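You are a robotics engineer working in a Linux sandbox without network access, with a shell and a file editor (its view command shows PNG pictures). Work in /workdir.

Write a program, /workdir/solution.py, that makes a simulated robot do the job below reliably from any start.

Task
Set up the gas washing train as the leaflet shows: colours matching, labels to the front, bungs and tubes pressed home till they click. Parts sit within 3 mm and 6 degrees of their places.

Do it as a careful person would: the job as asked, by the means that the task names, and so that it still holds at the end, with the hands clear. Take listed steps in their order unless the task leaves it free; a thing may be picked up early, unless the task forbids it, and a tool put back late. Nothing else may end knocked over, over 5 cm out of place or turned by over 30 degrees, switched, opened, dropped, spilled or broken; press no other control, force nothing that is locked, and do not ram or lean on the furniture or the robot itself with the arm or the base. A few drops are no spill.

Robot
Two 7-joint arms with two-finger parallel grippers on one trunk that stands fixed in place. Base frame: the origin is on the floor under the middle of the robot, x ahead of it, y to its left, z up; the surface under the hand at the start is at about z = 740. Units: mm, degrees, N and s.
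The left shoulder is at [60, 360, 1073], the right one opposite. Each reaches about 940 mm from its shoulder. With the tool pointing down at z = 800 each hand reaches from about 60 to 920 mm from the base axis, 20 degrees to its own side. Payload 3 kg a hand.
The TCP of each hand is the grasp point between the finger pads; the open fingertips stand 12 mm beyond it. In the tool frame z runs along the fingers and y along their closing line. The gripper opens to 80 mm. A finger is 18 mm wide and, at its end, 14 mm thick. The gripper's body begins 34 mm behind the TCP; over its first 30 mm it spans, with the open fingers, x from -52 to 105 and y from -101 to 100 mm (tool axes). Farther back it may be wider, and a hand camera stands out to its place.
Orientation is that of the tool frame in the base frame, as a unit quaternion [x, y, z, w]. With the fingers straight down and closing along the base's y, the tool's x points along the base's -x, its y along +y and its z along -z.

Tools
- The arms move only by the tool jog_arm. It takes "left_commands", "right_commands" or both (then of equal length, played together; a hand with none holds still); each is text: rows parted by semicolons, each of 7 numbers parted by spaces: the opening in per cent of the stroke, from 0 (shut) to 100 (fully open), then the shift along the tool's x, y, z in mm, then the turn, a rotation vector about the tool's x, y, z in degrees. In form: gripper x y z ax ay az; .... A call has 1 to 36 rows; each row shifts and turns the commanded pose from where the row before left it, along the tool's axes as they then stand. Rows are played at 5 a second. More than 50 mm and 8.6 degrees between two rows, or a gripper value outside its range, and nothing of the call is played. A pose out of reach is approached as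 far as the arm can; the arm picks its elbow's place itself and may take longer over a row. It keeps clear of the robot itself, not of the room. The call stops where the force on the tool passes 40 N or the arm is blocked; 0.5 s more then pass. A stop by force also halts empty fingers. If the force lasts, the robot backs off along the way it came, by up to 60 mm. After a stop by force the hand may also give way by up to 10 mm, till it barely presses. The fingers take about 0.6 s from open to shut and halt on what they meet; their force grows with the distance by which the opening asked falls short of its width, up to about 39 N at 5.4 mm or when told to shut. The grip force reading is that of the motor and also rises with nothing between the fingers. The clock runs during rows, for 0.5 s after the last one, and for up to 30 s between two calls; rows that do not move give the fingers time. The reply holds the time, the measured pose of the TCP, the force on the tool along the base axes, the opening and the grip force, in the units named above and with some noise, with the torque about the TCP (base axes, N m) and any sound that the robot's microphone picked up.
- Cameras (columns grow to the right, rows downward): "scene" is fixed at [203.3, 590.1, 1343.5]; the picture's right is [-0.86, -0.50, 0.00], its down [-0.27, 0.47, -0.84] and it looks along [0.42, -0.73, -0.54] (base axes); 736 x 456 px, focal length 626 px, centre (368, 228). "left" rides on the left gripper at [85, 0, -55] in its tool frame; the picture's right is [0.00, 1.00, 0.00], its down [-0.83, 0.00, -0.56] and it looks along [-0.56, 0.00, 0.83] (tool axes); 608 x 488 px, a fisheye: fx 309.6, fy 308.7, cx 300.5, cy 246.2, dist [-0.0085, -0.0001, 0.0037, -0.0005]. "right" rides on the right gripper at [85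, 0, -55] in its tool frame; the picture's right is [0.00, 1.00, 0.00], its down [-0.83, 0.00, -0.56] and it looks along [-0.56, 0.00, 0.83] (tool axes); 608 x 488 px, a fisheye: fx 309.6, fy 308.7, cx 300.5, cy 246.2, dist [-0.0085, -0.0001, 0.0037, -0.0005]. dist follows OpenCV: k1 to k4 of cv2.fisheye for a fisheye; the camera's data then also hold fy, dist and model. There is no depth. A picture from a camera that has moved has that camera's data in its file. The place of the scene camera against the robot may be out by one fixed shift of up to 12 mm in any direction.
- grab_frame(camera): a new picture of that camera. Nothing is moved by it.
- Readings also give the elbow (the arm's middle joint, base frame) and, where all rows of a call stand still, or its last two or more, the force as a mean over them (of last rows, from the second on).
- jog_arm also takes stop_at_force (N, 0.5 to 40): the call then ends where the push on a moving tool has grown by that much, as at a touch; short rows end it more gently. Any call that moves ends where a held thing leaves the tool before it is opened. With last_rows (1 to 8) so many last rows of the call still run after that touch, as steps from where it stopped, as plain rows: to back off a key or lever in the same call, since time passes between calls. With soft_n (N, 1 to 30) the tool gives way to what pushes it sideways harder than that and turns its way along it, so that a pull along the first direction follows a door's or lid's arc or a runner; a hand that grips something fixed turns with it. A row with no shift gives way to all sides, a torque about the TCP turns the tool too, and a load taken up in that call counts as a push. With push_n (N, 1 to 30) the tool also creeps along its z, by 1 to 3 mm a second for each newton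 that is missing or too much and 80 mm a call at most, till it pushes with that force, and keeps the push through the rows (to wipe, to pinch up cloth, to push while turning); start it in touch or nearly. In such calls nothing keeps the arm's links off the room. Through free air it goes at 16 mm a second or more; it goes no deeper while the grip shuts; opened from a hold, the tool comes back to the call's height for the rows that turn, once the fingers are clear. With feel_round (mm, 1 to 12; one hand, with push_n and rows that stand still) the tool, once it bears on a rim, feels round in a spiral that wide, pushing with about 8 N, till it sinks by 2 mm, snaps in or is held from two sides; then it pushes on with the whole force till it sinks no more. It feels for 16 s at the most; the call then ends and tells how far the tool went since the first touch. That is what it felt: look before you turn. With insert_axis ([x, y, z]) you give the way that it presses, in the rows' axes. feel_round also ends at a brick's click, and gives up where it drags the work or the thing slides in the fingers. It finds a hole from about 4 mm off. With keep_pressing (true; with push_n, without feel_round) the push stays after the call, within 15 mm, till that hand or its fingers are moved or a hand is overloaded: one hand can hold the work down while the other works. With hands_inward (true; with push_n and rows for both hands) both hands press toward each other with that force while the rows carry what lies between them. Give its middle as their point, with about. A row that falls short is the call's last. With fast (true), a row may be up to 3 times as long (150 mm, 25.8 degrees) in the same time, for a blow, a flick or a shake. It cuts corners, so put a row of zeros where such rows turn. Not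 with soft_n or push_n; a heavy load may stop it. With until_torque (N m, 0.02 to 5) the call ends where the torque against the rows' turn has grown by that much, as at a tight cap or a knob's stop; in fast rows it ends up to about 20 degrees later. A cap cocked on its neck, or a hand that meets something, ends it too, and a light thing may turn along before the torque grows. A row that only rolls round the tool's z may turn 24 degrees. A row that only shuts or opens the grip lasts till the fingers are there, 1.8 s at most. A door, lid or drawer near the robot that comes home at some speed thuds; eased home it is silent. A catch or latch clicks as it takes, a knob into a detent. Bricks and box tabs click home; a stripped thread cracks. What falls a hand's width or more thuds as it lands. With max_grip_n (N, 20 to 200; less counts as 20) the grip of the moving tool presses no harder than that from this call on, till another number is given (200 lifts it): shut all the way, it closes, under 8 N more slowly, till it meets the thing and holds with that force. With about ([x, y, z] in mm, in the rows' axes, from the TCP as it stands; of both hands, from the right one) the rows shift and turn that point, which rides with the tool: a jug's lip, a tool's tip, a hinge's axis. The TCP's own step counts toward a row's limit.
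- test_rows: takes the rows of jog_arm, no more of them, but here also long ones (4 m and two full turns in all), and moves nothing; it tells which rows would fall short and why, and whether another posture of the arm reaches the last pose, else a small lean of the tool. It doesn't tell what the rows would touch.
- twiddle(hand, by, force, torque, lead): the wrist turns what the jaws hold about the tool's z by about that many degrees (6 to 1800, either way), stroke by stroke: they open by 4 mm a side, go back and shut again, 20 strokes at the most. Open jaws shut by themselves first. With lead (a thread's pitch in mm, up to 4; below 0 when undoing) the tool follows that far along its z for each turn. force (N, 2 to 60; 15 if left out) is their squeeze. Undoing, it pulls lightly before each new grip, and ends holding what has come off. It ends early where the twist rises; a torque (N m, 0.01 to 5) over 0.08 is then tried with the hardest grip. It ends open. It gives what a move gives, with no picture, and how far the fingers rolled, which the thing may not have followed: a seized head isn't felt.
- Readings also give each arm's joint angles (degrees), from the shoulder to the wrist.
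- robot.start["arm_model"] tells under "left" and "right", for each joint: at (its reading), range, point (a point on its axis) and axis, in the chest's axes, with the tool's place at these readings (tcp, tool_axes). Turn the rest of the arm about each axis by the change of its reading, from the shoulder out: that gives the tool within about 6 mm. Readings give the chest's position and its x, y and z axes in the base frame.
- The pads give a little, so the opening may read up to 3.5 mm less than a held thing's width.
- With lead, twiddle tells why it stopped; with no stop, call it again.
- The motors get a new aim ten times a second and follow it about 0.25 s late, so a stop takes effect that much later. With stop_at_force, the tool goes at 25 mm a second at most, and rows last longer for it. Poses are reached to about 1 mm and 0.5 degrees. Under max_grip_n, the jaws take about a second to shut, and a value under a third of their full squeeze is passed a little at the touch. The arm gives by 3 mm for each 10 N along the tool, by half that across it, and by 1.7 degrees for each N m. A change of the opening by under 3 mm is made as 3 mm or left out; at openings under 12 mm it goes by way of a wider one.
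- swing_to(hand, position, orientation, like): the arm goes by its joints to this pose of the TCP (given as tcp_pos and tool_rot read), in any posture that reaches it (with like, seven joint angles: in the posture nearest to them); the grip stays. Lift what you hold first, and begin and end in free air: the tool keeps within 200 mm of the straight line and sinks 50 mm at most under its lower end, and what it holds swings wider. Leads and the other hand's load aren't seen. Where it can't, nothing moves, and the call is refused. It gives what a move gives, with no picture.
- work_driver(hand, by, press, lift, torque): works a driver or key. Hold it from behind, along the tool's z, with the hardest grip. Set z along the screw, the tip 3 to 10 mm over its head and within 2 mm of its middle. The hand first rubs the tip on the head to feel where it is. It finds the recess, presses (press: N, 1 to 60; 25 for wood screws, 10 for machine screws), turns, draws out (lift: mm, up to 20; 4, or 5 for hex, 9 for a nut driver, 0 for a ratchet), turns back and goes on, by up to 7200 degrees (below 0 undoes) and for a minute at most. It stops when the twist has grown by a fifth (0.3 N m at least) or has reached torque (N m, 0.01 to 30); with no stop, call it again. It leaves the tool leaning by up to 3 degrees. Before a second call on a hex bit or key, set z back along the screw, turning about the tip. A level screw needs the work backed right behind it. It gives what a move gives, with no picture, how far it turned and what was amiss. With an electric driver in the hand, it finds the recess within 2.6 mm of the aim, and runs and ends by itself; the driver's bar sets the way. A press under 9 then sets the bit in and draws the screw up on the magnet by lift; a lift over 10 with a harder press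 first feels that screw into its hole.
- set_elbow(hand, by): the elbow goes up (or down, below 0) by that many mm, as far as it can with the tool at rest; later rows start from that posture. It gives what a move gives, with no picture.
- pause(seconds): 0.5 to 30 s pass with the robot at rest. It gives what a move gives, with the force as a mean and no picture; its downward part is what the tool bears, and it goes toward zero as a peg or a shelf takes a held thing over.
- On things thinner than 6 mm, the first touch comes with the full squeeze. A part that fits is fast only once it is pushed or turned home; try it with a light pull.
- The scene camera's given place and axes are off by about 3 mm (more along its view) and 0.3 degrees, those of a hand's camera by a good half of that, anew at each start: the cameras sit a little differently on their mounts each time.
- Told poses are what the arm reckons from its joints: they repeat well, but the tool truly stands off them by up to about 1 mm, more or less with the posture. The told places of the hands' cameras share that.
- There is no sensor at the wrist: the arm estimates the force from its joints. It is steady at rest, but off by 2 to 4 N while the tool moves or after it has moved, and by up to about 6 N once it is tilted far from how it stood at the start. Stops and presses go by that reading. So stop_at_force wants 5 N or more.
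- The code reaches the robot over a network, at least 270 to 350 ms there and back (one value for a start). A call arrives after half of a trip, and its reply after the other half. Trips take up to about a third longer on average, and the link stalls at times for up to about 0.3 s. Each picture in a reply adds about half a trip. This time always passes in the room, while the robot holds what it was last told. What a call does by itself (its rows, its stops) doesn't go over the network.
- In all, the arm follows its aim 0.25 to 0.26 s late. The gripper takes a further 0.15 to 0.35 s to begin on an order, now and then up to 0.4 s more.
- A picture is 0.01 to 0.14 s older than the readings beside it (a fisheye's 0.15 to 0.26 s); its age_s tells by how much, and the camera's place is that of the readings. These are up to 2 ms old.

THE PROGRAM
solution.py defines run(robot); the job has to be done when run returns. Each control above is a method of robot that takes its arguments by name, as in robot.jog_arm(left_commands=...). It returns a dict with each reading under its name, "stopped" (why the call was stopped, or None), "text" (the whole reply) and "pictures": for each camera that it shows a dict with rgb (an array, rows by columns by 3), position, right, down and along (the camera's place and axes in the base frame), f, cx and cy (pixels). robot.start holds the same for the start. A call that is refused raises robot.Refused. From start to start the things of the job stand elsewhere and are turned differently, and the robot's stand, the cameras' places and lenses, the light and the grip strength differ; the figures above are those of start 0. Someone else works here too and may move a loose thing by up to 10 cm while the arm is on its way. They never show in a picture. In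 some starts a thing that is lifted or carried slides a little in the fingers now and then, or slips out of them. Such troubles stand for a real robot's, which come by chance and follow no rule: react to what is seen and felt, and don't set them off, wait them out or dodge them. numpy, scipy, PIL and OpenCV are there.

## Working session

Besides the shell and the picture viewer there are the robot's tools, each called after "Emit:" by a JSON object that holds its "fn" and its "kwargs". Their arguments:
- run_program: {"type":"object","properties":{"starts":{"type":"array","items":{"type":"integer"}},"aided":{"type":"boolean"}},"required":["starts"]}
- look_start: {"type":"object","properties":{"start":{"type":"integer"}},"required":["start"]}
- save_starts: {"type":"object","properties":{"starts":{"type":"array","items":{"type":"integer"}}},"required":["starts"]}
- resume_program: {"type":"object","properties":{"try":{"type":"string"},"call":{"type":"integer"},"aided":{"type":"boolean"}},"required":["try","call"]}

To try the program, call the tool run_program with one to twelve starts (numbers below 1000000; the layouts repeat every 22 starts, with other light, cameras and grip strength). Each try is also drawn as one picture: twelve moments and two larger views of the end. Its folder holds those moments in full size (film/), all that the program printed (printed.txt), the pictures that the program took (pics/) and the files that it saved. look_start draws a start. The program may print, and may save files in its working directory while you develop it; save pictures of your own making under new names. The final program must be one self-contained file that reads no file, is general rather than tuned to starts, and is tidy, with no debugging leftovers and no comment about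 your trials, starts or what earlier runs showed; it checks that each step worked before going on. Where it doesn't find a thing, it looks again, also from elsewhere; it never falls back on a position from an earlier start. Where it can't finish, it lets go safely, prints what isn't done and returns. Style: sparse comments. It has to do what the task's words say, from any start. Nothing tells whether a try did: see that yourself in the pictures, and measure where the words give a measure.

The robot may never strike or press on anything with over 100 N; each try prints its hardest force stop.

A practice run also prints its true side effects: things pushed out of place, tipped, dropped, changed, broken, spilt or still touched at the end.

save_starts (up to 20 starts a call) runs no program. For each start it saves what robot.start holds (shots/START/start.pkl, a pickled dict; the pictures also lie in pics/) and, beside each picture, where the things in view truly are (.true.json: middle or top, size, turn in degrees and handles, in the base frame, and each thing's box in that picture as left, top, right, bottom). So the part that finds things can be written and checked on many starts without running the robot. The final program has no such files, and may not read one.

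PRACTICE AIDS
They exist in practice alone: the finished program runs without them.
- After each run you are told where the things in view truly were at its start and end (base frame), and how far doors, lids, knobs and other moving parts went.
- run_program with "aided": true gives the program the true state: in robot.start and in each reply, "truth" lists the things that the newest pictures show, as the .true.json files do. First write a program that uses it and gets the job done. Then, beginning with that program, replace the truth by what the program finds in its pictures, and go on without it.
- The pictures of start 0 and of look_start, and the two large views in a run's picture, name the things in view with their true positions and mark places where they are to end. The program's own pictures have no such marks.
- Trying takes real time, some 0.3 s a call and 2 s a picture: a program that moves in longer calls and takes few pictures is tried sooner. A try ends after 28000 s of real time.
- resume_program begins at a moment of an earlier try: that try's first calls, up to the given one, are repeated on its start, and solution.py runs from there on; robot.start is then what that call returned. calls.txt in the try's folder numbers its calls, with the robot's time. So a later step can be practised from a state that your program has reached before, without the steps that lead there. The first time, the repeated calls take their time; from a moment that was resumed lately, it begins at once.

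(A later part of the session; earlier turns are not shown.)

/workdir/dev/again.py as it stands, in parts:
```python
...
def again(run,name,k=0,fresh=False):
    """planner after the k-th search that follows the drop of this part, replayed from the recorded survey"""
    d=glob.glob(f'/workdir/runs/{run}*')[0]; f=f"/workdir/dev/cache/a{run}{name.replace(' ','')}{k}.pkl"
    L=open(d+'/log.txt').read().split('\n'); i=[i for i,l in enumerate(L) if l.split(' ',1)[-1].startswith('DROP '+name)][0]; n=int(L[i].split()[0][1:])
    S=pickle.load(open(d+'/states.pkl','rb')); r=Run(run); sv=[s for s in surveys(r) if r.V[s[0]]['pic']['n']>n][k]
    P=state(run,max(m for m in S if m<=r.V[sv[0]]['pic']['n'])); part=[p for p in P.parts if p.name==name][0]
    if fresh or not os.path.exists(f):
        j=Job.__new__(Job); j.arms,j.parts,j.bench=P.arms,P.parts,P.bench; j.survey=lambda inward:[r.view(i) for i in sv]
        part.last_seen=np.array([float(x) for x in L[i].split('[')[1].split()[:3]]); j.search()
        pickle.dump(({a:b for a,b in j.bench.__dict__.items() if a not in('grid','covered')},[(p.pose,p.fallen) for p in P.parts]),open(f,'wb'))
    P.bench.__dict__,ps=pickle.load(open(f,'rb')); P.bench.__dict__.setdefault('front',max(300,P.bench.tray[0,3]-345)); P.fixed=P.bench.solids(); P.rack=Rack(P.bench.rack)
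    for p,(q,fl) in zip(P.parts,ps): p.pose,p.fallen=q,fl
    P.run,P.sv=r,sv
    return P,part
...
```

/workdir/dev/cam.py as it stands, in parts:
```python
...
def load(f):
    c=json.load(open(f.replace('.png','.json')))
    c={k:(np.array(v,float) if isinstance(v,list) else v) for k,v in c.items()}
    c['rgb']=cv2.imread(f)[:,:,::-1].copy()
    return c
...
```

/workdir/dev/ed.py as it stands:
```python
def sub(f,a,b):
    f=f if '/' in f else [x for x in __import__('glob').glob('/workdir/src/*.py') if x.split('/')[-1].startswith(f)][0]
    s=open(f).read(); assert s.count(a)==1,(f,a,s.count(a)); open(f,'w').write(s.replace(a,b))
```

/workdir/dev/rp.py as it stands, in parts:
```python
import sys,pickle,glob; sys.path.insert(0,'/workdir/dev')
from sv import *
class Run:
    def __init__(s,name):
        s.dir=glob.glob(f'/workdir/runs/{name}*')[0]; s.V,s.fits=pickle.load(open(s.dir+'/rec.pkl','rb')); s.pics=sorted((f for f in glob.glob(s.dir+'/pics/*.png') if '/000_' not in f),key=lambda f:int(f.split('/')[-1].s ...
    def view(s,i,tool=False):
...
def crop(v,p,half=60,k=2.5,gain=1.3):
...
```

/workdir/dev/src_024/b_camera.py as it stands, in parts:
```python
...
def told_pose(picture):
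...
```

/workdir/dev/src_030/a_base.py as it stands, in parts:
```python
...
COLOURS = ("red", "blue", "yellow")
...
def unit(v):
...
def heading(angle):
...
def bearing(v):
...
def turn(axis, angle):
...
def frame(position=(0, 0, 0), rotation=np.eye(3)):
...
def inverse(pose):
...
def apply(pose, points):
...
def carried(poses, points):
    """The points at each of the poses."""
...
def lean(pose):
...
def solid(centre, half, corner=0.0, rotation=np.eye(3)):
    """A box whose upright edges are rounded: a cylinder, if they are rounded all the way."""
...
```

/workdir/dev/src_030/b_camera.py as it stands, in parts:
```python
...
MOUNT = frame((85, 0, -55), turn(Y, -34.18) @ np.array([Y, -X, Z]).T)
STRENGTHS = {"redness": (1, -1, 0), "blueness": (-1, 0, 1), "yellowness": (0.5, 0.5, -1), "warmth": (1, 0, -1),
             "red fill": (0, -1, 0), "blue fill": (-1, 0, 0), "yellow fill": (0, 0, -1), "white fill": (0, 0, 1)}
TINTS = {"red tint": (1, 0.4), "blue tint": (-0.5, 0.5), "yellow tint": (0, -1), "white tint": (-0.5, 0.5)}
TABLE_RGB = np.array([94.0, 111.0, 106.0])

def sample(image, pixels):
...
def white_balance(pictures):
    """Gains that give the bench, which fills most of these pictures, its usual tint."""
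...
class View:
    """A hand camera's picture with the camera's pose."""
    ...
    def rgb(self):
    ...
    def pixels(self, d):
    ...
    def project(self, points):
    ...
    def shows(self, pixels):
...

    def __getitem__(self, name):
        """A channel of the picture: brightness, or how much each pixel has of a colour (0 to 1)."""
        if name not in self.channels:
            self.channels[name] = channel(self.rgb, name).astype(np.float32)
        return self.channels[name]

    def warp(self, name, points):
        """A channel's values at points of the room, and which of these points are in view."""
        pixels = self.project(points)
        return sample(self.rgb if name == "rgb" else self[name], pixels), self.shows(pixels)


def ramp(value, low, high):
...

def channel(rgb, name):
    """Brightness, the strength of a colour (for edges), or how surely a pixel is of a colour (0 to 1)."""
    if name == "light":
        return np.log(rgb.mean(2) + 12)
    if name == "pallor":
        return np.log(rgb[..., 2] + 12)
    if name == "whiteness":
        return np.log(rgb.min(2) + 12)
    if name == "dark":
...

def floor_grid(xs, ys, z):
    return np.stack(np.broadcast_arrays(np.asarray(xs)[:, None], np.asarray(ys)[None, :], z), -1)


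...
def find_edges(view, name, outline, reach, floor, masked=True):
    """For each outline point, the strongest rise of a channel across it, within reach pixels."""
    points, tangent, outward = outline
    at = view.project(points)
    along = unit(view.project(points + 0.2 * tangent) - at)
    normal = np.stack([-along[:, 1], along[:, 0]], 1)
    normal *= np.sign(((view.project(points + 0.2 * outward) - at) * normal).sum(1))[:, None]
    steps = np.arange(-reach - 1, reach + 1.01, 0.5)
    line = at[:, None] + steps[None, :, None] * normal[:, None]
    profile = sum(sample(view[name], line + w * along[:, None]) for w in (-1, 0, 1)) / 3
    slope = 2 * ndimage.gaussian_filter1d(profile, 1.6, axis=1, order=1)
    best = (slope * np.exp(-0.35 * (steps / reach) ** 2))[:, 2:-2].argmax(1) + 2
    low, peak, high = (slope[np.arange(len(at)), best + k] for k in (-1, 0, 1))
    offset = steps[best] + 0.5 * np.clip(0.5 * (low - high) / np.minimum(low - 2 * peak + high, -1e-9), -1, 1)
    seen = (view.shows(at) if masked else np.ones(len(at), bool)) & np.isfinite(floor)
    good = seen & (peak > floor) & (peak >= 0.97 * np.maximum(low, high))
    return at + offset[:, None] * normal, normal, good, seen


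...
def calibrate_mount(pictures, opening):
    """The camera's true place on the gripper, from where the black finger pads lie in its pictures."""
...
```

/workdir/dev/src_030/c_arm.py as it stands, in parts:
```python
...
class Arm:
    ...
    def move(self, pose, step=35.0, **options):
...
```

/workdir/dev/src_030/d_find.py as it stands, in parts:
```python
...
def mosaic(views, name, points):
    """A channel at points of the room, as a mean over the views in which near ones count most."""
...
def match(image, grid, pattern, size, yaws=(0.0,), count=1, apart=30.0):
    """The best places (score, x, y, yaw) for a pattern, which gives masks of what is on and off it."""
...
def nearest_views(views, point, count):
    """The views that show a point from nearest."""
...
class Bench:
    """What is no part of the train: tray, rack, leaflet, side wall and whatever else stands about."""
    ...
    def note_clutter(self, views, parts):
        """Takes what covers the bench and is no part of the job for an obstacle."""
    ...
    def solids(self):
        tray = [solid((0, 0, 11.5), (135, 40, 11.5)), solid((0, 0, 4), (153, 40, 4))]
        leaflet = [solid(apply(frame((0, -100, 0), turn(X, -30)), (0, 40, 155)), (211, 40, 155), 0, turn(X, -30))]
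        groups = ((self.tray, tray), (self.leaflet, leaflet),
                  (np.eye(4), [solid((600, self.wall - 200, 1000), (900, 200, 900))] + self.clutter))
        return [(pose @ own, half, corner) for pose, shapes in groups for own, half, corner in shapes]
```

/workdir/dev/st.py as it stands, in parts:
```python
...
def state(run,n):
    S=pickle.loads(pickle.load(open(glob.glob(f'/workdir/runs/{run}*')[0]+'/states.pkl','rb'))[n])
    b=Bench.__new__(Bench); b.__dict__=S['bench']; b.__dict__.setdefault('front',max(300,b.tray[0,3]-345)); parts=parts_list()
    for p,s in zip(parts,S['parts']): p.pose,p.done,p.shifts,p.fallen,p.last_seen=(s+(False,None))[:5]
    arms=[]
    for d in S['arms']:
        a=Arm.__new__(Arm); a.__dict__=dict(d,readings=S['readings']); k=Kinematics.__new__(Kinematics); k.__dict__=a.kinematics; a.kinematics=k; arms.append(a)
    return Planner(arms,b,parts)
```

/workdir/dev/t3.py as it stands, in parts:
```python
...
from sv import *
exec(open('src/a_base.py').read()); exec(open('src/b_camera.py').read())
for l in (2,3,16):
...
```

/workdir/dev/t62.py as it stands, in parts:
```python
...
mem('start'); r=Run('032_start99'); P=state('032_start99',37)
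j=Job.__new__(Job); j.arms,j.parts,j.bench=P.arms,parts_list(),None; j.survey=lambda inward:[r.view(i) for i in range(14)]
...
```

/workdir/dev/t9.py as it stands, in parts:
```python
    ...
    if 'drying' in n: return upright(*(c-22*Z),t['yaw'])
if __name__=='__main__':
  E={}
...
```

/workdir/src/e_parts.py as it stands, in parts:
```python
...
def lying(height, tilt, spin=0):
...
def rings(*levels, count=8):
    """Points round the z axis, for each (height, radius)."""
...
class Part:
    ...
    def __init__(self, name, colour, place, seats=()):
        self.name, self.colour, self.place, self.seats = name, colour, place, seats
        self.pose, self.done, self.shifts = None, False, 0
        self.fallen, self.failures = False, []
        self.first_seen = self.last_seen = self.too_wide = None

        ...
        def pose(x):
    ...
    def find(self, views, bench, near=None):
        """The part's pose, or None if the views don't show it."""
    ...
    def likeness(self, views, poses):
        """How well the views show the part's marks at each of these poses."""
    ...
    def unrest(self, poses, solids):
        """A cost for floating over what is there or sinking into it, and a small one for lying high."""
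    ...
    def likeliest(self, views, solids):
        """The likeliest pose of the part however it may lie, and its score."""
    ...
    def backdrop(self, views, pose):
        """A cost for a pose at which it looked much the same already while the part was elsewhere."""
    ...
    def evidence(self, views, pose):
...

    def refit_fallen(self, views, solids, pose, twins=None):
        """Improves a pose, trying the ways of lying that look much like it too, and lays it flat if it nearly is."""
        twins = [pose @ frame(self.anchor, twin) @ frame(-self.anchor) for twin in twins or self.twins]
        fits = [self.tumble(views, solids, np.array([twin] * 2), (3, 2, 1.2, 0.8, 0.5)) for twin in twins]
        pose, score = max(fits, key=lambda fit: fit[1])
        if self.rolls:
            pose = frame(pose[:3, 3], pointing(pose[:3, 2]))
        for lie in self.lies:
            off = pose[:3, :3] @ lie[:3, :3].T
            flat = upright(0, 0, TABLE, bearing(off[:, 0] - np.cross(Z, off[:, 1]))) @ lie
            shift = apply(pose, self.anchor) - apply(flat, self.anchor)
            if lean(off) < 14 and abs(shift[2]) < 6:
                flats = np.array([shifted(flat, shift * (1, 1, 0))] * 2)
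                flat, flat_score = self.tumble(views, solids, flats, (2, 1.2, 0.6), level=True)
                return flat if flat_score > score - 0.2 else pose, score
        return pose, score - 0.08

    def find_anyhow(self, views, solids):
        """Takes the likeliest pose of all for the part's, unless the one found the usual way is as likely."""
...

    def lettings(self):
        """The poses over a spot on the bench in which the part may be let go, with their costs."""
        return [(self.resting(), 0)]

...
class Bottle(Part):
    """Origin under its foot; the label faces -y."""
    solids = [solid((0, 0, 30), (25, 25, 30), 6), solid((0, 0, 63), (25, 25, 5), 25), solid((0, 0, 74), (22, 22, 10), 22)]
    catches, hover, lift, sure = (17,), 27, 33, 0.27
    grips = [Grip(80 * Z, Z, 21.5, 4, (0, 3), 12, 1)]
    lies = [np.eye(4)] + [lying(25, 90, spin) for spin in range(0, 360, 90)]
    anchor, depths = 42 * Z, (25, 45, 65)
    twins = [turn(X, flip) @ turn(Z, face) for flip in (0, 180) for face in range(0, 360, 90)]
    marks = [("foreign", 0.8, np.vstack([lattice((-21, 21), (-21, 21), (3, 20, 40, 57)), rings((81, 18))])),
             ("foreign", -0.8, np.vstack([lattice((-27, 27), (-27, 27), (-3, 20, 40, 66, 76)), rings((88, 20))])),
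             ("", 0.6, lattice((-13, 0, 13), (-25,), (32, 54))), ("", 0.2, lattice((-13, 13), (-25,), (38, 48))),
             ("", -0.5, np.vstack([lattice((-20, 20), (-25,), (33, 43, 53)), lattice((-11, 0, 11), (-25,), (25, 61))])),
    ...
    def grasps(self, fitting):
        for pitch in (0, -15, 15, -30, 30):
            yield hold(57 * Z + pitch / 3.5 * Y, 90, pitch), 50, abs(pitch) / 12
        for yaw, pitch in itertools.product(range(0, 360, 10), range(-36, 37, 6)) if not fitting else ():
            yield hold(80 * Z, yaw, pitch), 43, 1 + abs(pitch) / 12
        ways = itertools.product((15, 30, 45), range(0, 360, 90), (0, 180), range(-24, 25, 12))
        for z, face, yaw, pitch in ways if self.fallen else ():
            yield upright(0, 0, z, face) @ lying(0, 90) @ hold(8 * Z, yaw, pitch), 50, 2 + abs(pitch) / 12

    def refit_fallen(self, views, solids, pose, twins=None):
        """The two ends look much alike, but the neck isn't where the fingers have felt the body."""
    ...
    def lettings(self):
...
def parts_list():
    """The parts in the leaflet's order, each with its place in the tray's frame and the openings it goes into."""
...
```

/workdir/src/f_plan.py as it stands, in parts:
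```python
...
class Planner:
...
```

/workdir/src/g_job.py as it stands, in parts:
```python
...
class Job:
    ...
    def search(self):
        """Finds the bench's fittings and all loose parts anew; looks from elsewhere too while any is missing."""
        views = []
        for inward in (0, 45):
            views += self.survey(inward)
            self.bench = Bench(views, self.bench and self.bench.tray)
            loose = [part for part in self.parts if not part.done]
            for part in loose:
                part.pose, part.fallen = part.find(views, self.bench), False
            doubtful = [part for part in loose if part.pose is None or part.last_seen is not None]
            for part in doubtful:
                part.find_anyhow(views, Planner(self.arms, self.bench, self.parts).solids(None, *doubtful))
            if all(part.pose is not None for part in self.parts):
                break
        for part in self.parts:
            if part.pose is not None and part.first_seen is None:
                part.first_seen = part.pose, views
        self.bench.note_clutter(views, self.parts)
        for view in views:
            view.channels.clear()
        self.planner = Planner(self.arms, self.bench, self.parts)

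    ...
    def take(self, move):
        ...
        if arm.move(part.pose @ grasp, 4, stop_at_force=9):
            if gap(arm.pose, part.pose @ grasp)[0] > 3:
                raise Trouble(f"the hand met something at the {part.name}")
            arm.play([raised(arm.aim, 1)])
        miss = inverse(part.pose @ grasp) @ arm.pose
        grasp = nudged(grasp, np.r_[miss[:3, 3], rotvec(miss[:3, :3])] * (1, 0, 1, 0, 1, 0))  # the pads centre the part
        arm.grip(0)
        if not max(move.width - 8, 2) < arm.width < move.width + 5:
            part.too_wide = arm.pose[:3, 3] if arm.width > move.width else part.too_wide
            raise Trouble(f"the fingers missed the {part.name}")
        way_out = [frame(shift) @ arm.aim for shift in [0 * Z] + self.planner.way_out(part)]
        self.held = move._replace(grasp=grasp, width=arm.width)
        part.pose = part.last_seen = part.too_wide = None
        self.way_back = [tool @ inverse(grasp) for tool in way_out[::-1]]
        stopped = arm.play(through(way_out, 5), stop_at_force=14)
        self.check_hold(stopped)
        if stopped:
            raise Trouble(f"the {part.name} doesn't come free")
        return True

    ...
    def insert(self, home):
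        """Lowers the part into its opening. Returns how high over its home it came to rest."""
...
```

```bash
cd /workdir; export OMP_NUM_THREADS=1 OPENBLAS_NUM_THREADS=1; PYTHONPATH=dev python3 - <<'E'
from ed import sub
sub('b','''    def __getitem__(self, name):
        """A channel of the picture: brightness, or how much each pixel has of a colour (0 to 1)."""
        if name not in self.channels:
            self.channels[name] = channel(self.rgb, name).astype(np.float32)
        return self.channels[name]
''','''    def read(self, name, pixels):
        """A channel's values at these pixels."""
        if name not in self.channels:
            self.channels[name] = np.uint8(255 * extent(self.rgb, name)) if name in KINDS else strength(self.rgb, name)
        return sample(self.channels[name], pixels) / np.float32(255 if name in KINDS else 1)
''')
sub('b','return sample(self.rgb if name == "rgb" else self[name], pixels), self.shows(pixels)','return sample(self.rgb, pixels) if name == "rgb" else self.read(name, pixels), self.shows(pixels)')
sub('b','sample(view[name], line + w * along[:, None])','view.read(name, line + w * along[:, None])')
s=open('src/b_camera.py').read()
a=s.index('def channel(rgb, name):'); b=s.index('def floor_grid')
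s=s[:a]+'''def tints(rgb):
    """How much more red and blue than green each pixel has, and how much blue, all as logarithms."""
    red, green, blue = np.moveaxis(np.log(cv2.GaussianBlur(rgb, (0, 0), 0.7) + 6), 2, 0)
    return red - green, blue - green, blue


def strength(rgb, name):
    """Brightness or the strength of a colour, for finding edges."""
    if name in STRENGTHS:
        return rgb @ np.float32(STRENGTHS[name]) / 100
    if name in TINTS:
        r, b, _ = tints(rgb)
        return TINTS[name][0] * r + TINTS[name][1] * b
    return np.log((rgb.mean(2) if name == "light" else rgb.min(2) if name == "whiteness" else rgb[..., 2]) + 12)


def extent(rgb, name):
    """How surely each pixel is of a kind, from 0 to 1."""
    if name == "dark":
        light = cv2.GaussianBlur(strength(rgb, "light"), (0, 0), 0.7)
        return ramp(cv2.morphologyEx(light, cv2.MORPH_BLACKHAT, np.ones((15, 15))), 0.08, 0.45)
    if name == "glint":
        pallor = cv2.GaussianBlur(strength(rgb, "pallor"), (0, 0), 1.0)
        return ramp(cv2.morphologyEx(pallor, cv2.MORPH_TOPHAT, np.ones((13, 13))), 0.03, 0.2)
    r, b, blue = tints(rgb)
    if name == "red":
        return ramp(r - 0.7 * np.abs(b), 0.05, 0.6)
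    if name == "blue":
        return ramp(np.minimum(b, -r), 0.06, 0.42)
    if name == "yellow":
        return ramp(-b - 1.5 * np.abs(r - 0.1), 0.22, 0.65)
    brown = ramp(-b - 1.5 * r, 0.45, 0.3) * ramp(r + b, 0.3, 0.15)
    if name == "wood":
        return ramp(r, 0.0, 0.12) * ramp(-b, 0.05, 0.18) * brown
    white = ramp(np.hypot(r - 0.02, b + 0.02), 0.24, 0.1)
    bench = ramp(np.abs(r + 0.2), 0.14, 0.09) * ramp(np.abs(b + 0.03), 0.2, 0.13)
    if name in ("white", "bench"):
        return white if name == "white" else bench
    bare = bench >= min(bench.max(), 0.5)
    if name == "pale":
        return white * ramp(blue - np.median(blue[bare]), -0.1, 0.35)
    unlike_bench = ramp(np.hypot(r - np.median(r[bare]), 0.3 * (b - np.median(b[bare]))), 0.015, 0.085)
    unlike_wood = cv2.morphologyEx(1 - brown * ramp(r - b, 0.31, 0.44), cv2.MORPH_OPEN, np.ones((3, 3)))
    seam = cv2.morphologyEx(np.maximum(1 - unlike_bench, 1 - unlike_wood), cv2.MORPH_CLOSE, np.ones((5, 5)))
    return np.minimum(unlike_bench, np.where(cv2.erode(unlike_wood, np.ones((7, 7))) < 0.5, 1 - seam, 1))


'''+s[b:]
s=s.replace('TABLE_RGB = ','KINDS = COLOURS + ("dark", "glint", "wood", "white", "bench", "pale", "foreign")\nTABLE_RGB = ')
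open('src/b_camera.py','w').write(s)
sub('d','''        tray = [solid((0, 0, 11.5), (135, 40, 11.5)), solid((0, 0, 4), (153, 40, 4))]
''','''        tray = [solid((0, y, 11.5), (135, 7, 11.5)) for y in (-33, 33)] + [solid((0, 0, 3), (153, 40, 3))]
        tray += [solid((x, 0, 11.5), (19 if abs(x) < 90 else 9.5, 40, 11.5)) for x in (-125.5, -45, 45, 125.5)]
''')
sub('g','''        for view in views:
            view.channels.clear()
''','''        for view in views + [view for part in doubtful if part.first_seen for view in part.first_seen[1]]:
            view.channels.clear()
''')
E
cat > dev/cases.py <<'E'
"""replays find of fallen parts: python3 dev/cases.py KIND [i n]"""
import sys,os,re,time,json; sys.path.insert(0,'/workdir/dev')
from rp import *
from st import state
class Raw:
    def __init__(s,name):
        s.dir=f'/workdir/runs/{name}'; s.pics=sorted((f for f in glob.glob(s.dir+'/pics/*.png') if '/000_' not in f),key=lambda f:int(f.split('/')[-1].split('_')[0])); s.cal={}
        for h,k in (('left',0),('right',7)):
            P=[s.pic(i) for i in range(k,k+3)]; s.cal[h]=calibrate_mount(P,80),white_balance(P[:2])
    def pic(s,i):
        d=json.load(open(s.pics[i][:-3]+'json')); d['rgb']=cv2.imread(s.pics[i])[:,:,::-1]; return d
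    def view(s,i):
        d=s.pic(i); h='left' if 'left' in s.pics[i] else 'right'; m,b=s.cal[h]
        return View(d,told_pose(d)@inverse(MOUNT)@m,80,b,h,m)
def cases(kind,runs='0{25,26,27,28,29,3?,4?}*'):
    out=[]
    for d in sorted(glob.glob('/workdir/runs/0[234]*')):
        if not os.path.exists(d+'/log.txt'): continue
        seen=set(); drop={}
        for l in open(d+'/log.txt'):
            m=re.match(r'#(\d+) DROP (.*?) \[(\S+) (\S+) (\S+)',l)
            if m: drop[m[2]]=np.array([float(m[k]) for k in (3,4,5)])
            m=re.match(r'#(\d+) likeliest (.*?) \[(\d+), (\d+)\].* T(\(old\))?\[(-?\d+), (-?\d+), (-?\d+)\] y(\S+) l(\d+)',l)
            if m and kind in m[2] and int(m[4])-int(m[3])==13:
                t=np.array([int(m[k]) for k in (6,7,8)],float); key=(m[2],*(t//15))
                if key in seen or (int(m[10])<4 and 'funnel' not in m[2]): continue
                seen.add(key); out.append((os.path.basename(d),int(m[1]),m[2],int(m[3]),t,int(m[9]),int(m[10]),drop.pop(m[2],t)))
    return out
def setup(c):
    run,n,name,first,t,yaw,tilt,last=c
    if os.path.exists(f'/workdir/runs/{run}/rec.pkl'):
        r=Run(run); S=pickle.load(open(r.dir+'/states.pkl','rb')); P0=state(run,min(S)); P=state(run,min(m for m in S if m>=n))
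    else:
        r=Raw(run); f=f'/workdir/dev/cache/raw{run}.pkl'
        if not os.path.exists(f):
            o=[]
            for a in (0,first):
                j=Job.__new__(Job); j.arms,j.parts,j.bench=[],parts_list(),None; vs=[r.view(i) for i in range(a,a+14)]
                b=Bench(vs)
                for p in j.parts: p.pose=p.find(vs,b) if a==0 or p.name!=name else None
                b.note_clutter(vs,j.parts); o.append(({k:v for k,v in b.__dict__.items() if k not in('grid','covered')},[p.pose for p in j.parts]))
            pickle.dump(o,open(f,'wb'))
        Ps=[]
        for bd,ps in pickle.load(open(f,'rb')):
            b=Bench.__new__(Bench); b.__dict__=bd; parts=parts_list()
            for p,q in zip(parts,ps): p.pose=q
            Ps.append(Planner(state('032_start99',37).arms,b,parts))
        P0,P=Ps
    k=[p.name for p in P.parts].index(name); part=P.parts[k]; clutter=P.bench.clutter; P.bench.clutter=[]; solids=Planner(P.arms,P.bench,P.parts).solids(None,part); P.bench.clutter=clutter
    part.first_seen=(P0.parts[k].pose,[r.view(i) for i in range(14)]) if P0.parts[k].pose is not None else None; part.last_seen=last
    return r,P,part,[r.view(i) for i in range(first,first+14)],solids
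MID={'bottle':(0,0,42),'bung':(0,0,-13),'link':(0,0,-51),'funnel':(0,0,-0.5),'drying':(0,0,22)}
def middle(part,pose): return apply(pose,[v for k,v in MID.items() if k in part.name][0])
if __name__=='__main__':
    cs=cases(sys.argv[1]); i,n=map(int,sys.argv[2:4]) if len(sys.argv)>3 else (0,1)
    for c in cs[i::n]:
        if len(sys.argv)>4 and not any(a in c[0] for a in sys.argv[4:]): continue
        r,P,part,views,solids=setup(c); t0=time.process_time(); pose,score=part.likeliest(views,solids)
        print(c[0],c[1],c[2][:3],c[4].astype(int),f'y{c[5]} l{c[6]}','->',*(('NONE',) if pose is None else (f'err {np.linalg.norm(middle(part,pose)-c[4]):.0f} b{bearing(pose[:,2]):.0f} l{lean(pose):.0f} s{score:.2f}',)),f'{time.process_time()-t0:.0f}s',flush=True)
E
(python3 dev/cases.py bottle 0 2 > /tmp/o0 2>&1 & python3 dev/cases.py bottle 1 2 > /tmp/o1 2>&1; wait); sort /tmp/o0 /tmp/o1 | cut -c1-150
```

```text
027_start91 115 blu [748 136 767] y-110 l88 -> err 2 b-21 l90 s1.05 10s
027_start93 290 yel [524  34 765] y-40 l90 -> err 0 b52 l90 s1.05 5s
031_start91 115 blu [758 140 769] y-114 l85 -> err 4 b157 l90 s1.04 9s
031_start93 188 yel [573 -96 765] y-91 l90 -> err 2 b-179 l90 s0.42 19s
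032_start100 90 red [684 243 765] y-5 l90 -> err 32 b127 l90 s0.04 21s
032_start93 308 yel [502  10 765] y160 l90 -> err 2 b-111 l90 s1.02 12s
032_start95 93 red [682  13 782] y-88 l180 -> err 15 b-141 l35 s0.24 23s
032_start96 115 red [852  37 765] y20 l90 -> NONE 19s
032_start97 154 red [ 859 -416  765] y-143 l90 -> err 2 b172 l90 s0.38 14s
032_start97 214 red [528 -47 765] y120 l90 -> err 1 b119 l90 s0.68 17s
032_start98 325 yel [728  19 769] y-84 l85 -> err 4 b-174 l90 s0.94 6s
032_start98 427 yel [ 790 -331  765] y-91 l90 -> err 1 b-0 l90 s1.03 4s
032_start98 492 yel [393 192 765] y60 l90 -> err 1 b153 l90 s0.98 3s
032_start99 242 blu [451  67 765] y-97 l90 -> err 208 b-89 l70 s0.37 16s
032_start99 94 red [585 -91 785] y-90 l66 -> err 1 b-90 l70 s0.62 20s
```

```bash
cd /workdir; export OMP_NUM_THREADS=1 OPENBLAS_NUM_THREADS=1; cat > dev/see.py <<'E'
import sys; sys.path.insert(0,'/workdir/dev')
from cases import *
def chan(v,name,pt,half,k):
    c=v.project([pt])[0]
    return cv2.cvtColor(cv2.warpAffine((extent(v.rgb,name)*255).astype(np.uint8),np.array([[k,0,half*k-k*c[0]],[0,k,half*k-k*c[1]]],float),(int(2*half*k),)*2),cv2.COLOR_GRAY2BGR)
if __name__=='__main__':
    rows=[]
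    for c in cases(sys.argv[1]):
        if any(a in f'{c[0]}:{c[1]}' for a in sys.argv[3:]):
            r,P,part,views,solids=setup(c); near=nearest_views(views,c[4],5); near+=near[-1:]*(5-len(near))
            rows+=[np.hstack([crop(v,c[4],70,1.8) for v in near]),np.hstack([chan(v,sys.argv[2],c[4],70,1.8) for v in near])]
    cv2.imwrite('/tmp/a.png',cv2.resize(np.vstack(rows),None,fx=0.85,fy=0.85,interpolation=cv2.INTER_AREA))
E
python3 dev/see.py bottle foreign 032_start100 032_start95 032_start96
```

```text
(no output)
```

View /tmp/a.png

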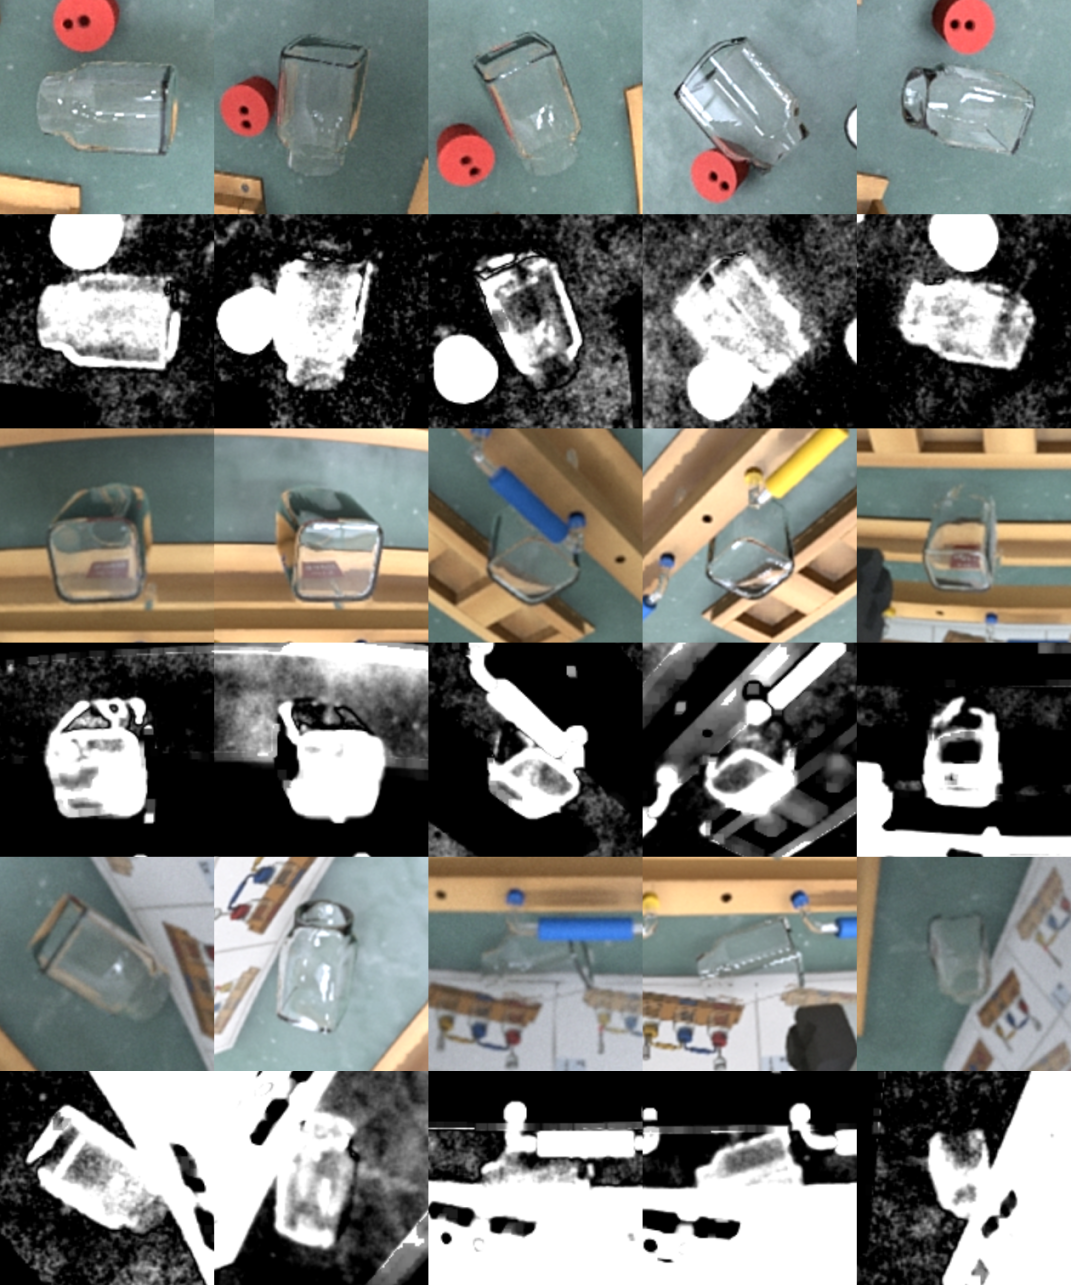

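```bash
cd /workdir; export OMP_NUM_THREADS=1 OPENBLAS_NUM_THREADS=1; cat > dev/t63.py <<'E'
import sys; sys.path.insert(0,'/workdir/dev')
from cases import *
np.set_printoptions(precision=2,suppress=True,linewidth=170)
for c in cases('bottle'):
    if not any(a in f'{c[0]}:{c[1]}' for a in sys.argv[1:]): continue
    r,P,part,views,solids=setup(c); near=nearest_views(views,c[4],5)
    cand=[frame(c[4],turn(Z,c[5]+k)@turn(Y,c[6])@turn(Z,s))@frame(-42*Z) for k in (0,90,180,270) for s in (0,90,180,270)]
    sc=part.likeness(near,np.array(cand)); pose=cand[sc.argmax()]
    print(c[0],sc.reshape(4,4).max(1),'b',round(bearing(pose[:,2])),'marks',np.array([mosaic(near,n or part.colour,apply(pose,p)).mean() for n,w,p in part.marks]),'unrest',part.unrest(pose[None],solids),'back',round(part.backdrop(views,pose),2),'first',round(part.evidence(part.first_seen[1],pose),2))
E
python3 dev/t63.py 032_start100 032_start95 032_start96 031_start9 032_start97 032_start99
```

```text
031_start91 [0.63 1.08 0.65 0.91] b -24 marks [0.78 0.38 0.95 0.83 0.   0.09] unrest [0.12] back 0 first -0.03
031_start93 [0.07 0.36 0.08 0.46] b 179 marks [0.84 0.4  0.   0.   0.   0.37] unrest [0.1] back 0 first 0.04
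032_start100 [0.1  0.33 0.09 0.37] b -95 marks [0.79 0.43 0.05 0.08 0.05 0.23] unrest [0.1] back 0 first -0.04
032_start95 [0.31 0.31 0.31 0.31] b -88 marks [0.68 0.39 0.05 0.06 0.   0.14] unrest [0.14] back 0.03 first 0.02
032_start96 [0.07 0.27 0.1  0.31] b -70 marks [0.86 0.56 0.   0.   0.   0.23] unrest [0.1] back 0.09 first 0.05
032_start97 [0.16 0.08 0.07 0.08] b -143 marks [0.52 0.44 0.04 0.   0.01 0.26] unrest [0.1] back 0.21 first -0.03
032_start97 [0.76 0.12 0.55 0.11] b 120 marks [0.83 0.38 0.35 0.25 0.01 0.47] unrest [0.1] back 0 first -0.0
032_start99 [0.82 0.11 0.45 0.2 ] b -90 marks [0.91 0.39 0.39 0.33 0.06 0.42] unrest [0.14] back 0 first 0.11
032_start99 [0.07 0.28 0.11 0.48] b 173 marks [0.77 0.32 0.   0.   0.   0.39] unrest [0.18] back 0 first -0.0
```

```bash
cd /workdir; export OMP_NUM_THREADS=1 OPENBLAS_NUM_THREADS=1; PYTHONPATH=dev python3 - <<'E'
from ed import sub
sub('e','''             ("dark", 0.3, rings((81, 19), count=12))]

''','''             ("dark", 0.3, rings((81, 19), count=12))]
    rims = np.array([(turn(Z, a) @ point, turn(Z, a) @ unit(normal)) for a in range(0, 360, 90)
                     for point, normal in [((23.2, 23.2, z), X + Y) for z in (6, 22, 38, 54)]
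                     + [((25, y, 0), X - Z) for y in (-16, 0, 16)]
                     + [(21.4 * heading(b) + z * Z, heading(b) + up * Z) for b in (0, 30, 60) for z, up in ((75, 0), (84, 1))]])

    def likeness(self, views, poses):
        """Adds how well it stands out along those of its rims that bound it in each view."""
        (points, normals), total, weight = self.rims.transpose(1, 0, 2), 0, 1
        for view in views:
            sights = unit(np.einsum("nji,nj->ni", poses[:, :3, :3], view.eye - poses[:, :3, 3]) - self.anchor)
            (inner, seen), (outer, _) = (view.warp("foreign", carried(poses, points + k * normals)) for k in (-4, 3.5))
            share = seen * ramp(np.abs(sights @ normals.T), 0.65, 0.3)
            total, weight = total + (share * (inner - outer)).sum(1), weight + share.sum(1)
        return 0.7 * total / weight + super().likeness(views, poses)

''')
sub('e','''    lies = [np.eye(4)] + [lying(25, 90, spin) for spin in range(0, 360, 90)]
''','''    lies = [np.eye(4)] + [lying(25, 90, spin) for spin in range(0, 360, 90)] + [lying(84, 180)]
''')
E
python3 dev/t63.py 032_start100 032_start95 032_start96 031_start9 032_start97 032_start99 | cut -c1-60; (python3 dev/cases.py bottle 0 2 > /tmp/o0 2>&1 & python3 dev/cases.py bottle 1 2 > /tmp/o1 2>&1; wait); sort /tmp/o0 /tmp/o1 | cut -c1-150
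```

```text
031_start91 [0.67 1.47 0.7  1.11] b -24 marks [0.78 0.38 0.9
031_start93 [0.07 0.56 0.1  0.81] b 179 marks [0.84 0.4  0. 
032_start100 [0.15 0.49 0.12 0.73] b -95 marks [0.79 0.43 0.
032_start95 [0.57 0.57 0.57 0.57] b 92 marks [0.68 0.39 0.05
032_start96 [0.13 0.38 0.15 0.54] b -70 marks [0.86 0.56 0. 
032_start97 [0.25 0.11 0.13 0.11] b -143 marks [0.52 0.44 0.
032_start97 [1.17 0.13 0.7  0.13] b 120 marks [0.83 0.38 0.3
032_start99 [1.26 0.13 0.71 0.24] b -90 marks [0.91 0.39 0.3
032_start99 [0.07 0.39 0.15 0.78] b 173 marks [0.77 0.32 0. 
027_start91 115 blu [748 136 767] y-110 l88 -> err 2 b-21 l90 s1.47 14s
027_start93 290 yel [524  34 765] y-40 l90 -> err 0 b50 l90 s1.39 7s
031_start91 115 blu [758 140 769] y-114 l85 -> err 1 b-25 l84 s1.40 12s
031_start93 188 yel [573 -96 765] y-91 l90 -> err 2 b-179 l90 s0.78 35s
032_start100 90 red [684 243 765] y-5 l90 -> err 2 b-94 l90 s0.57 34s
032_start93 308 yel [502  10 765] y160 l90 -> err 2 b-111 l90 s1.29 20s
032_start95 93 red [682  13 782] y-88 l180 -> err 16 b-145 l37 s0.49 35s
032_start96 115 red [852  37 765] y20 l90 -> NONE 32s
032_start97 154 red [ 859 -416  765] y-143 l90 -> err 2 b171 l90 s0.71 26s
032_start97 214 red [528 -47 765] y120 l90 -> err 1 b119 l90 s1.03 6s
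032_start98 325 yel [728  19 769] y-84 l85 -> err 5 b6 l90 s1.14 8s
032_start98 427 yel [ 790 -331  765] y-91 l90 -> err 1 b-0 l90 s1.30 5s
032_start98 492 yel [393 192 765] y60 l90 -> err 0 b153 l90 s1.28 5s
032_start99 242 blu [451  67 765] y-97 l90 -> err 209 b-90 l68 s0.81 25s
032_start99 94 red [585 -91 785] y-90 l66 -> err 1 b-89 l69 s0.99 8s
```

```bash
cd /workdir; export OMP_NUM_THREADS=1 OPENBLAS_NUM_THREADS=1; PYTHONPATH=dev python3 - <<'E'
from ed import sub
s=open('src/e_parts.py').read()
a=s.index('    def refit_fallen(self, views, solids, pose, twins=None):\n        """The two ends'); b=s.index('    def lettings(self):\n        return [(lie, lean')
open('src/e_parts.py','w').write(s[:a]+s[b:])
sub('e','self.first_seen = self.last_seen = self.too_wide = None','self.first_seen = self.last_seen = None')
sub('g','''            part.too_wide = arm.pose[:3, 3] if arm.width > move.width else part.too_wide
''','')
sub('g','part.pose = part.last_seen = part.too_wide = None','part.pose = part.last_seen = None')
sub('e','(17,), 27, 33, 0.27','(17,), 27, 33, 0.42')
sub('e','itertools.product((15, 30, 45), range(0, 360, 90), (0, 180), range(-24, 25, 12))','itertools.product((12, 30, 48), range(0, 360, 90), (0, 180), range(-48, 49, 12))')
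sub('g','''            for part in doubtful:
                part.find_anyhow(views, Planner(self.arms, self.bench, self.parts).solids(None, *doubtful))
''','''            for k, part in enumerate(doubtful):
                part.find_anyhow(views, Planner(self.arms, self.bench, self.parts).solids(None, *doubtful[k:]))
''')
E
(for k in bung funnel; do python3 dev/cases.py $k; done > /tmp/o0 2>&1 & for k in link drying; do python3 dev/cases.py $k; done > /tmp/o1 2>&1; wait); cat /tmp/o0 /tmp/o1 | cut -c1-150
```

```text
027_start85 293 yel [ 559 -254  753] y58 l180 -> err 0 b-179 l180 s1.08 2s
027_start85 351 yel [607 208 758] y98 l84 -> err 0 b-176 l84 s1.02 2s
027_start87 245 yel [466 -95 758] y-62 l84 -> err 1 b33 l84 s1.07 2s
027_start92 323 yel [ 469 -174  758] y-154 l84 -> err 1 b27 l84 s1.02 2s
031_start84 171 red [730 355 758] y-101 l84 -> err 1 b80 l84 s1.01 2s
031_start86 268 yel [ 706 -136  753] y24 l180 -> err 1 b170 l180 s1.04 2s
031_start86 323 yel [ 512 -168  758] y-92 l84 -> err 1 b-179 l84 s1.12 2s
031_start87 300 yel [ 680 -116  758] y179 l84 -> err 0 b-76 l84 s1.03 2s
027_start105 447 thi [702  93 750] y18 l85 -> err 1 b-75 l85 s1.10 6s
027_start86 463 thi [752 -28 752] y113 l87 -> err 2 b-142 l88 s1.03 6s
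027_start92 94 thi [444 337 750] y75 l85 -> err 1 b-24 l85 s1.04 3s
031_start105 493 thi [859 397 750] y15 l85 -> err 1 b108 l85 s0.81 9s
031_start86 540 thi [754 -30 752] y-36 l87 -> err 2 b-140 l86 s0.98 6s
031_start86 599 thi [468  -7 750] y117 l85 -> err 1 b-93 l85 s1.07 4s
031_start88 606 thi [600 125 750] y119 l85 -> err 0 b40 l85 s1.14 5s
027_start85 511 blu [579 183 745] y96 l88 -> err 1 b5 l88 s1.10 2s
027_start87 443 yel [684 338 745] y-159 l88 -> err 1 b-69 l88 s1.07 3s
027_start88 318 blu [753 210 745] y90 l88 -> err 0 b-179 l88 s1.04 2s
027_start89 359 yel [730 231 746] y173 l88 -> err 1 b-96 l88 s1.00 3s
027_start90 329 blu [765 322 745] y119 l88 -> err 1 b-151 l88 s1.03 2s
027_start93 545 blu [709 256 745] y112 l88 -> err 1 b21 l88 s1.03 2s
027_start94 362 yel [615 316 745] y14 l88 -> err 0 b-76 l88 s1.03 3s
027_start94 444 yel [613 316 745] y16 l88 -> err 1 b-74 l88 s1.17 2s
027_start94 1014 yel [632 323 745] y14 l88 -> err 1 b-76 l88 s1.19 2s
031_start87 495 yel [644 252 748] y80 l91 -> err 2 b-10 l90 s1.01 3s
031_start87 543 yel [646 253 748] y81 l91 -> err 1 b-9 l90 s1.13 2s
031_start87 648 yel [ 445 -195  745] y120 l88 -> err 1 b30 l88 s1.05 2s
031_start88 401 blu [575 259 745] y36 l88 -> err 1 b-53 l88 s1.10 3s
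031_start93 721 blu [658 216 745] y115 l88 -> err 1 b24 l88 s1.03 2s
031_start93 953 blu [688  70 870] y-87 l33 -> err 112 b49 l91 s0.25 6s
031_start93 1125 blu [798 126 788] y46 l145 -> err 1 b136 l144 s0.84 7s
031_start93 1183 blu [ 460 -149  745] y-42 l88 -> err 1 b47 l88 s1.15 2s
031_start94 373 yel [626 240 748] y99 l91 -> err 1 b9 l90 s0.94 3s
031_start94 429 yel [ 425 -117  745] y120 l88 -> err 1 b30 l88 s1.00 2s
031_start94 568 yel [717  11 758] y-74 l75 -> err 3 b-164 l73 s0.66 7s
031_start94 622 yel [ 718 -236  745] y-41 l88 -> err 1 b-131 l88 s1.09 2s
027_start105 170 dry [452 371 749] y-90 l90 -> err 2 b0 l90 s0.91 3s
Traceback (most recent call last):
  File "/workdir/dev/cases.py", line 58, in <module>
    r,P,part,views,solids=setup(c); t0=time.process_time(); pose,score=part.likeliest(views,solids)
                          ~~~~~^^^
  File "/workdir/dev/cases.py", line 32, in setup
    r=Run(run); S=pickle.load(open(r.dir+'/states.pkl','rb')); P0=state(run,min(S)); P=state(run,min(m for m in S if m>=n))
                                                                                                 ~~~^^^^^^^^^^^^^^^^^^^^^^
ValueError: min() iterable argument is empty
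```

```bash
cd /workdir && ls && wc -l src/*.py && ls runs | tail -5 && cat build && free -m
```

```text
__pycache__
build
dev
lg
ov
pics
resume
runs
shots
solution.py
src
start0
view
   112 src/a_base.py
   273 src/b_camera.py
   223 src/c_arm.py
   145 src/d_find.py
   668 src/e_parts.py
   391 src/f_plan.py
   470 src/g_job.py
  2282 total
032_start95
032_start96
032_start97
032_start98
032_start99
#!/bin/bash
cd /workdir
cat src/*.py > solution.py
for f in "$@"; do cat $f >> solution.py; done
python3 -m py_compile solution.py && wc -l solution.py
               total        used        free      shared  buff/cache   available
Mem:            3984         358        2987          13         879        3626
Swap:              0           0           0
```

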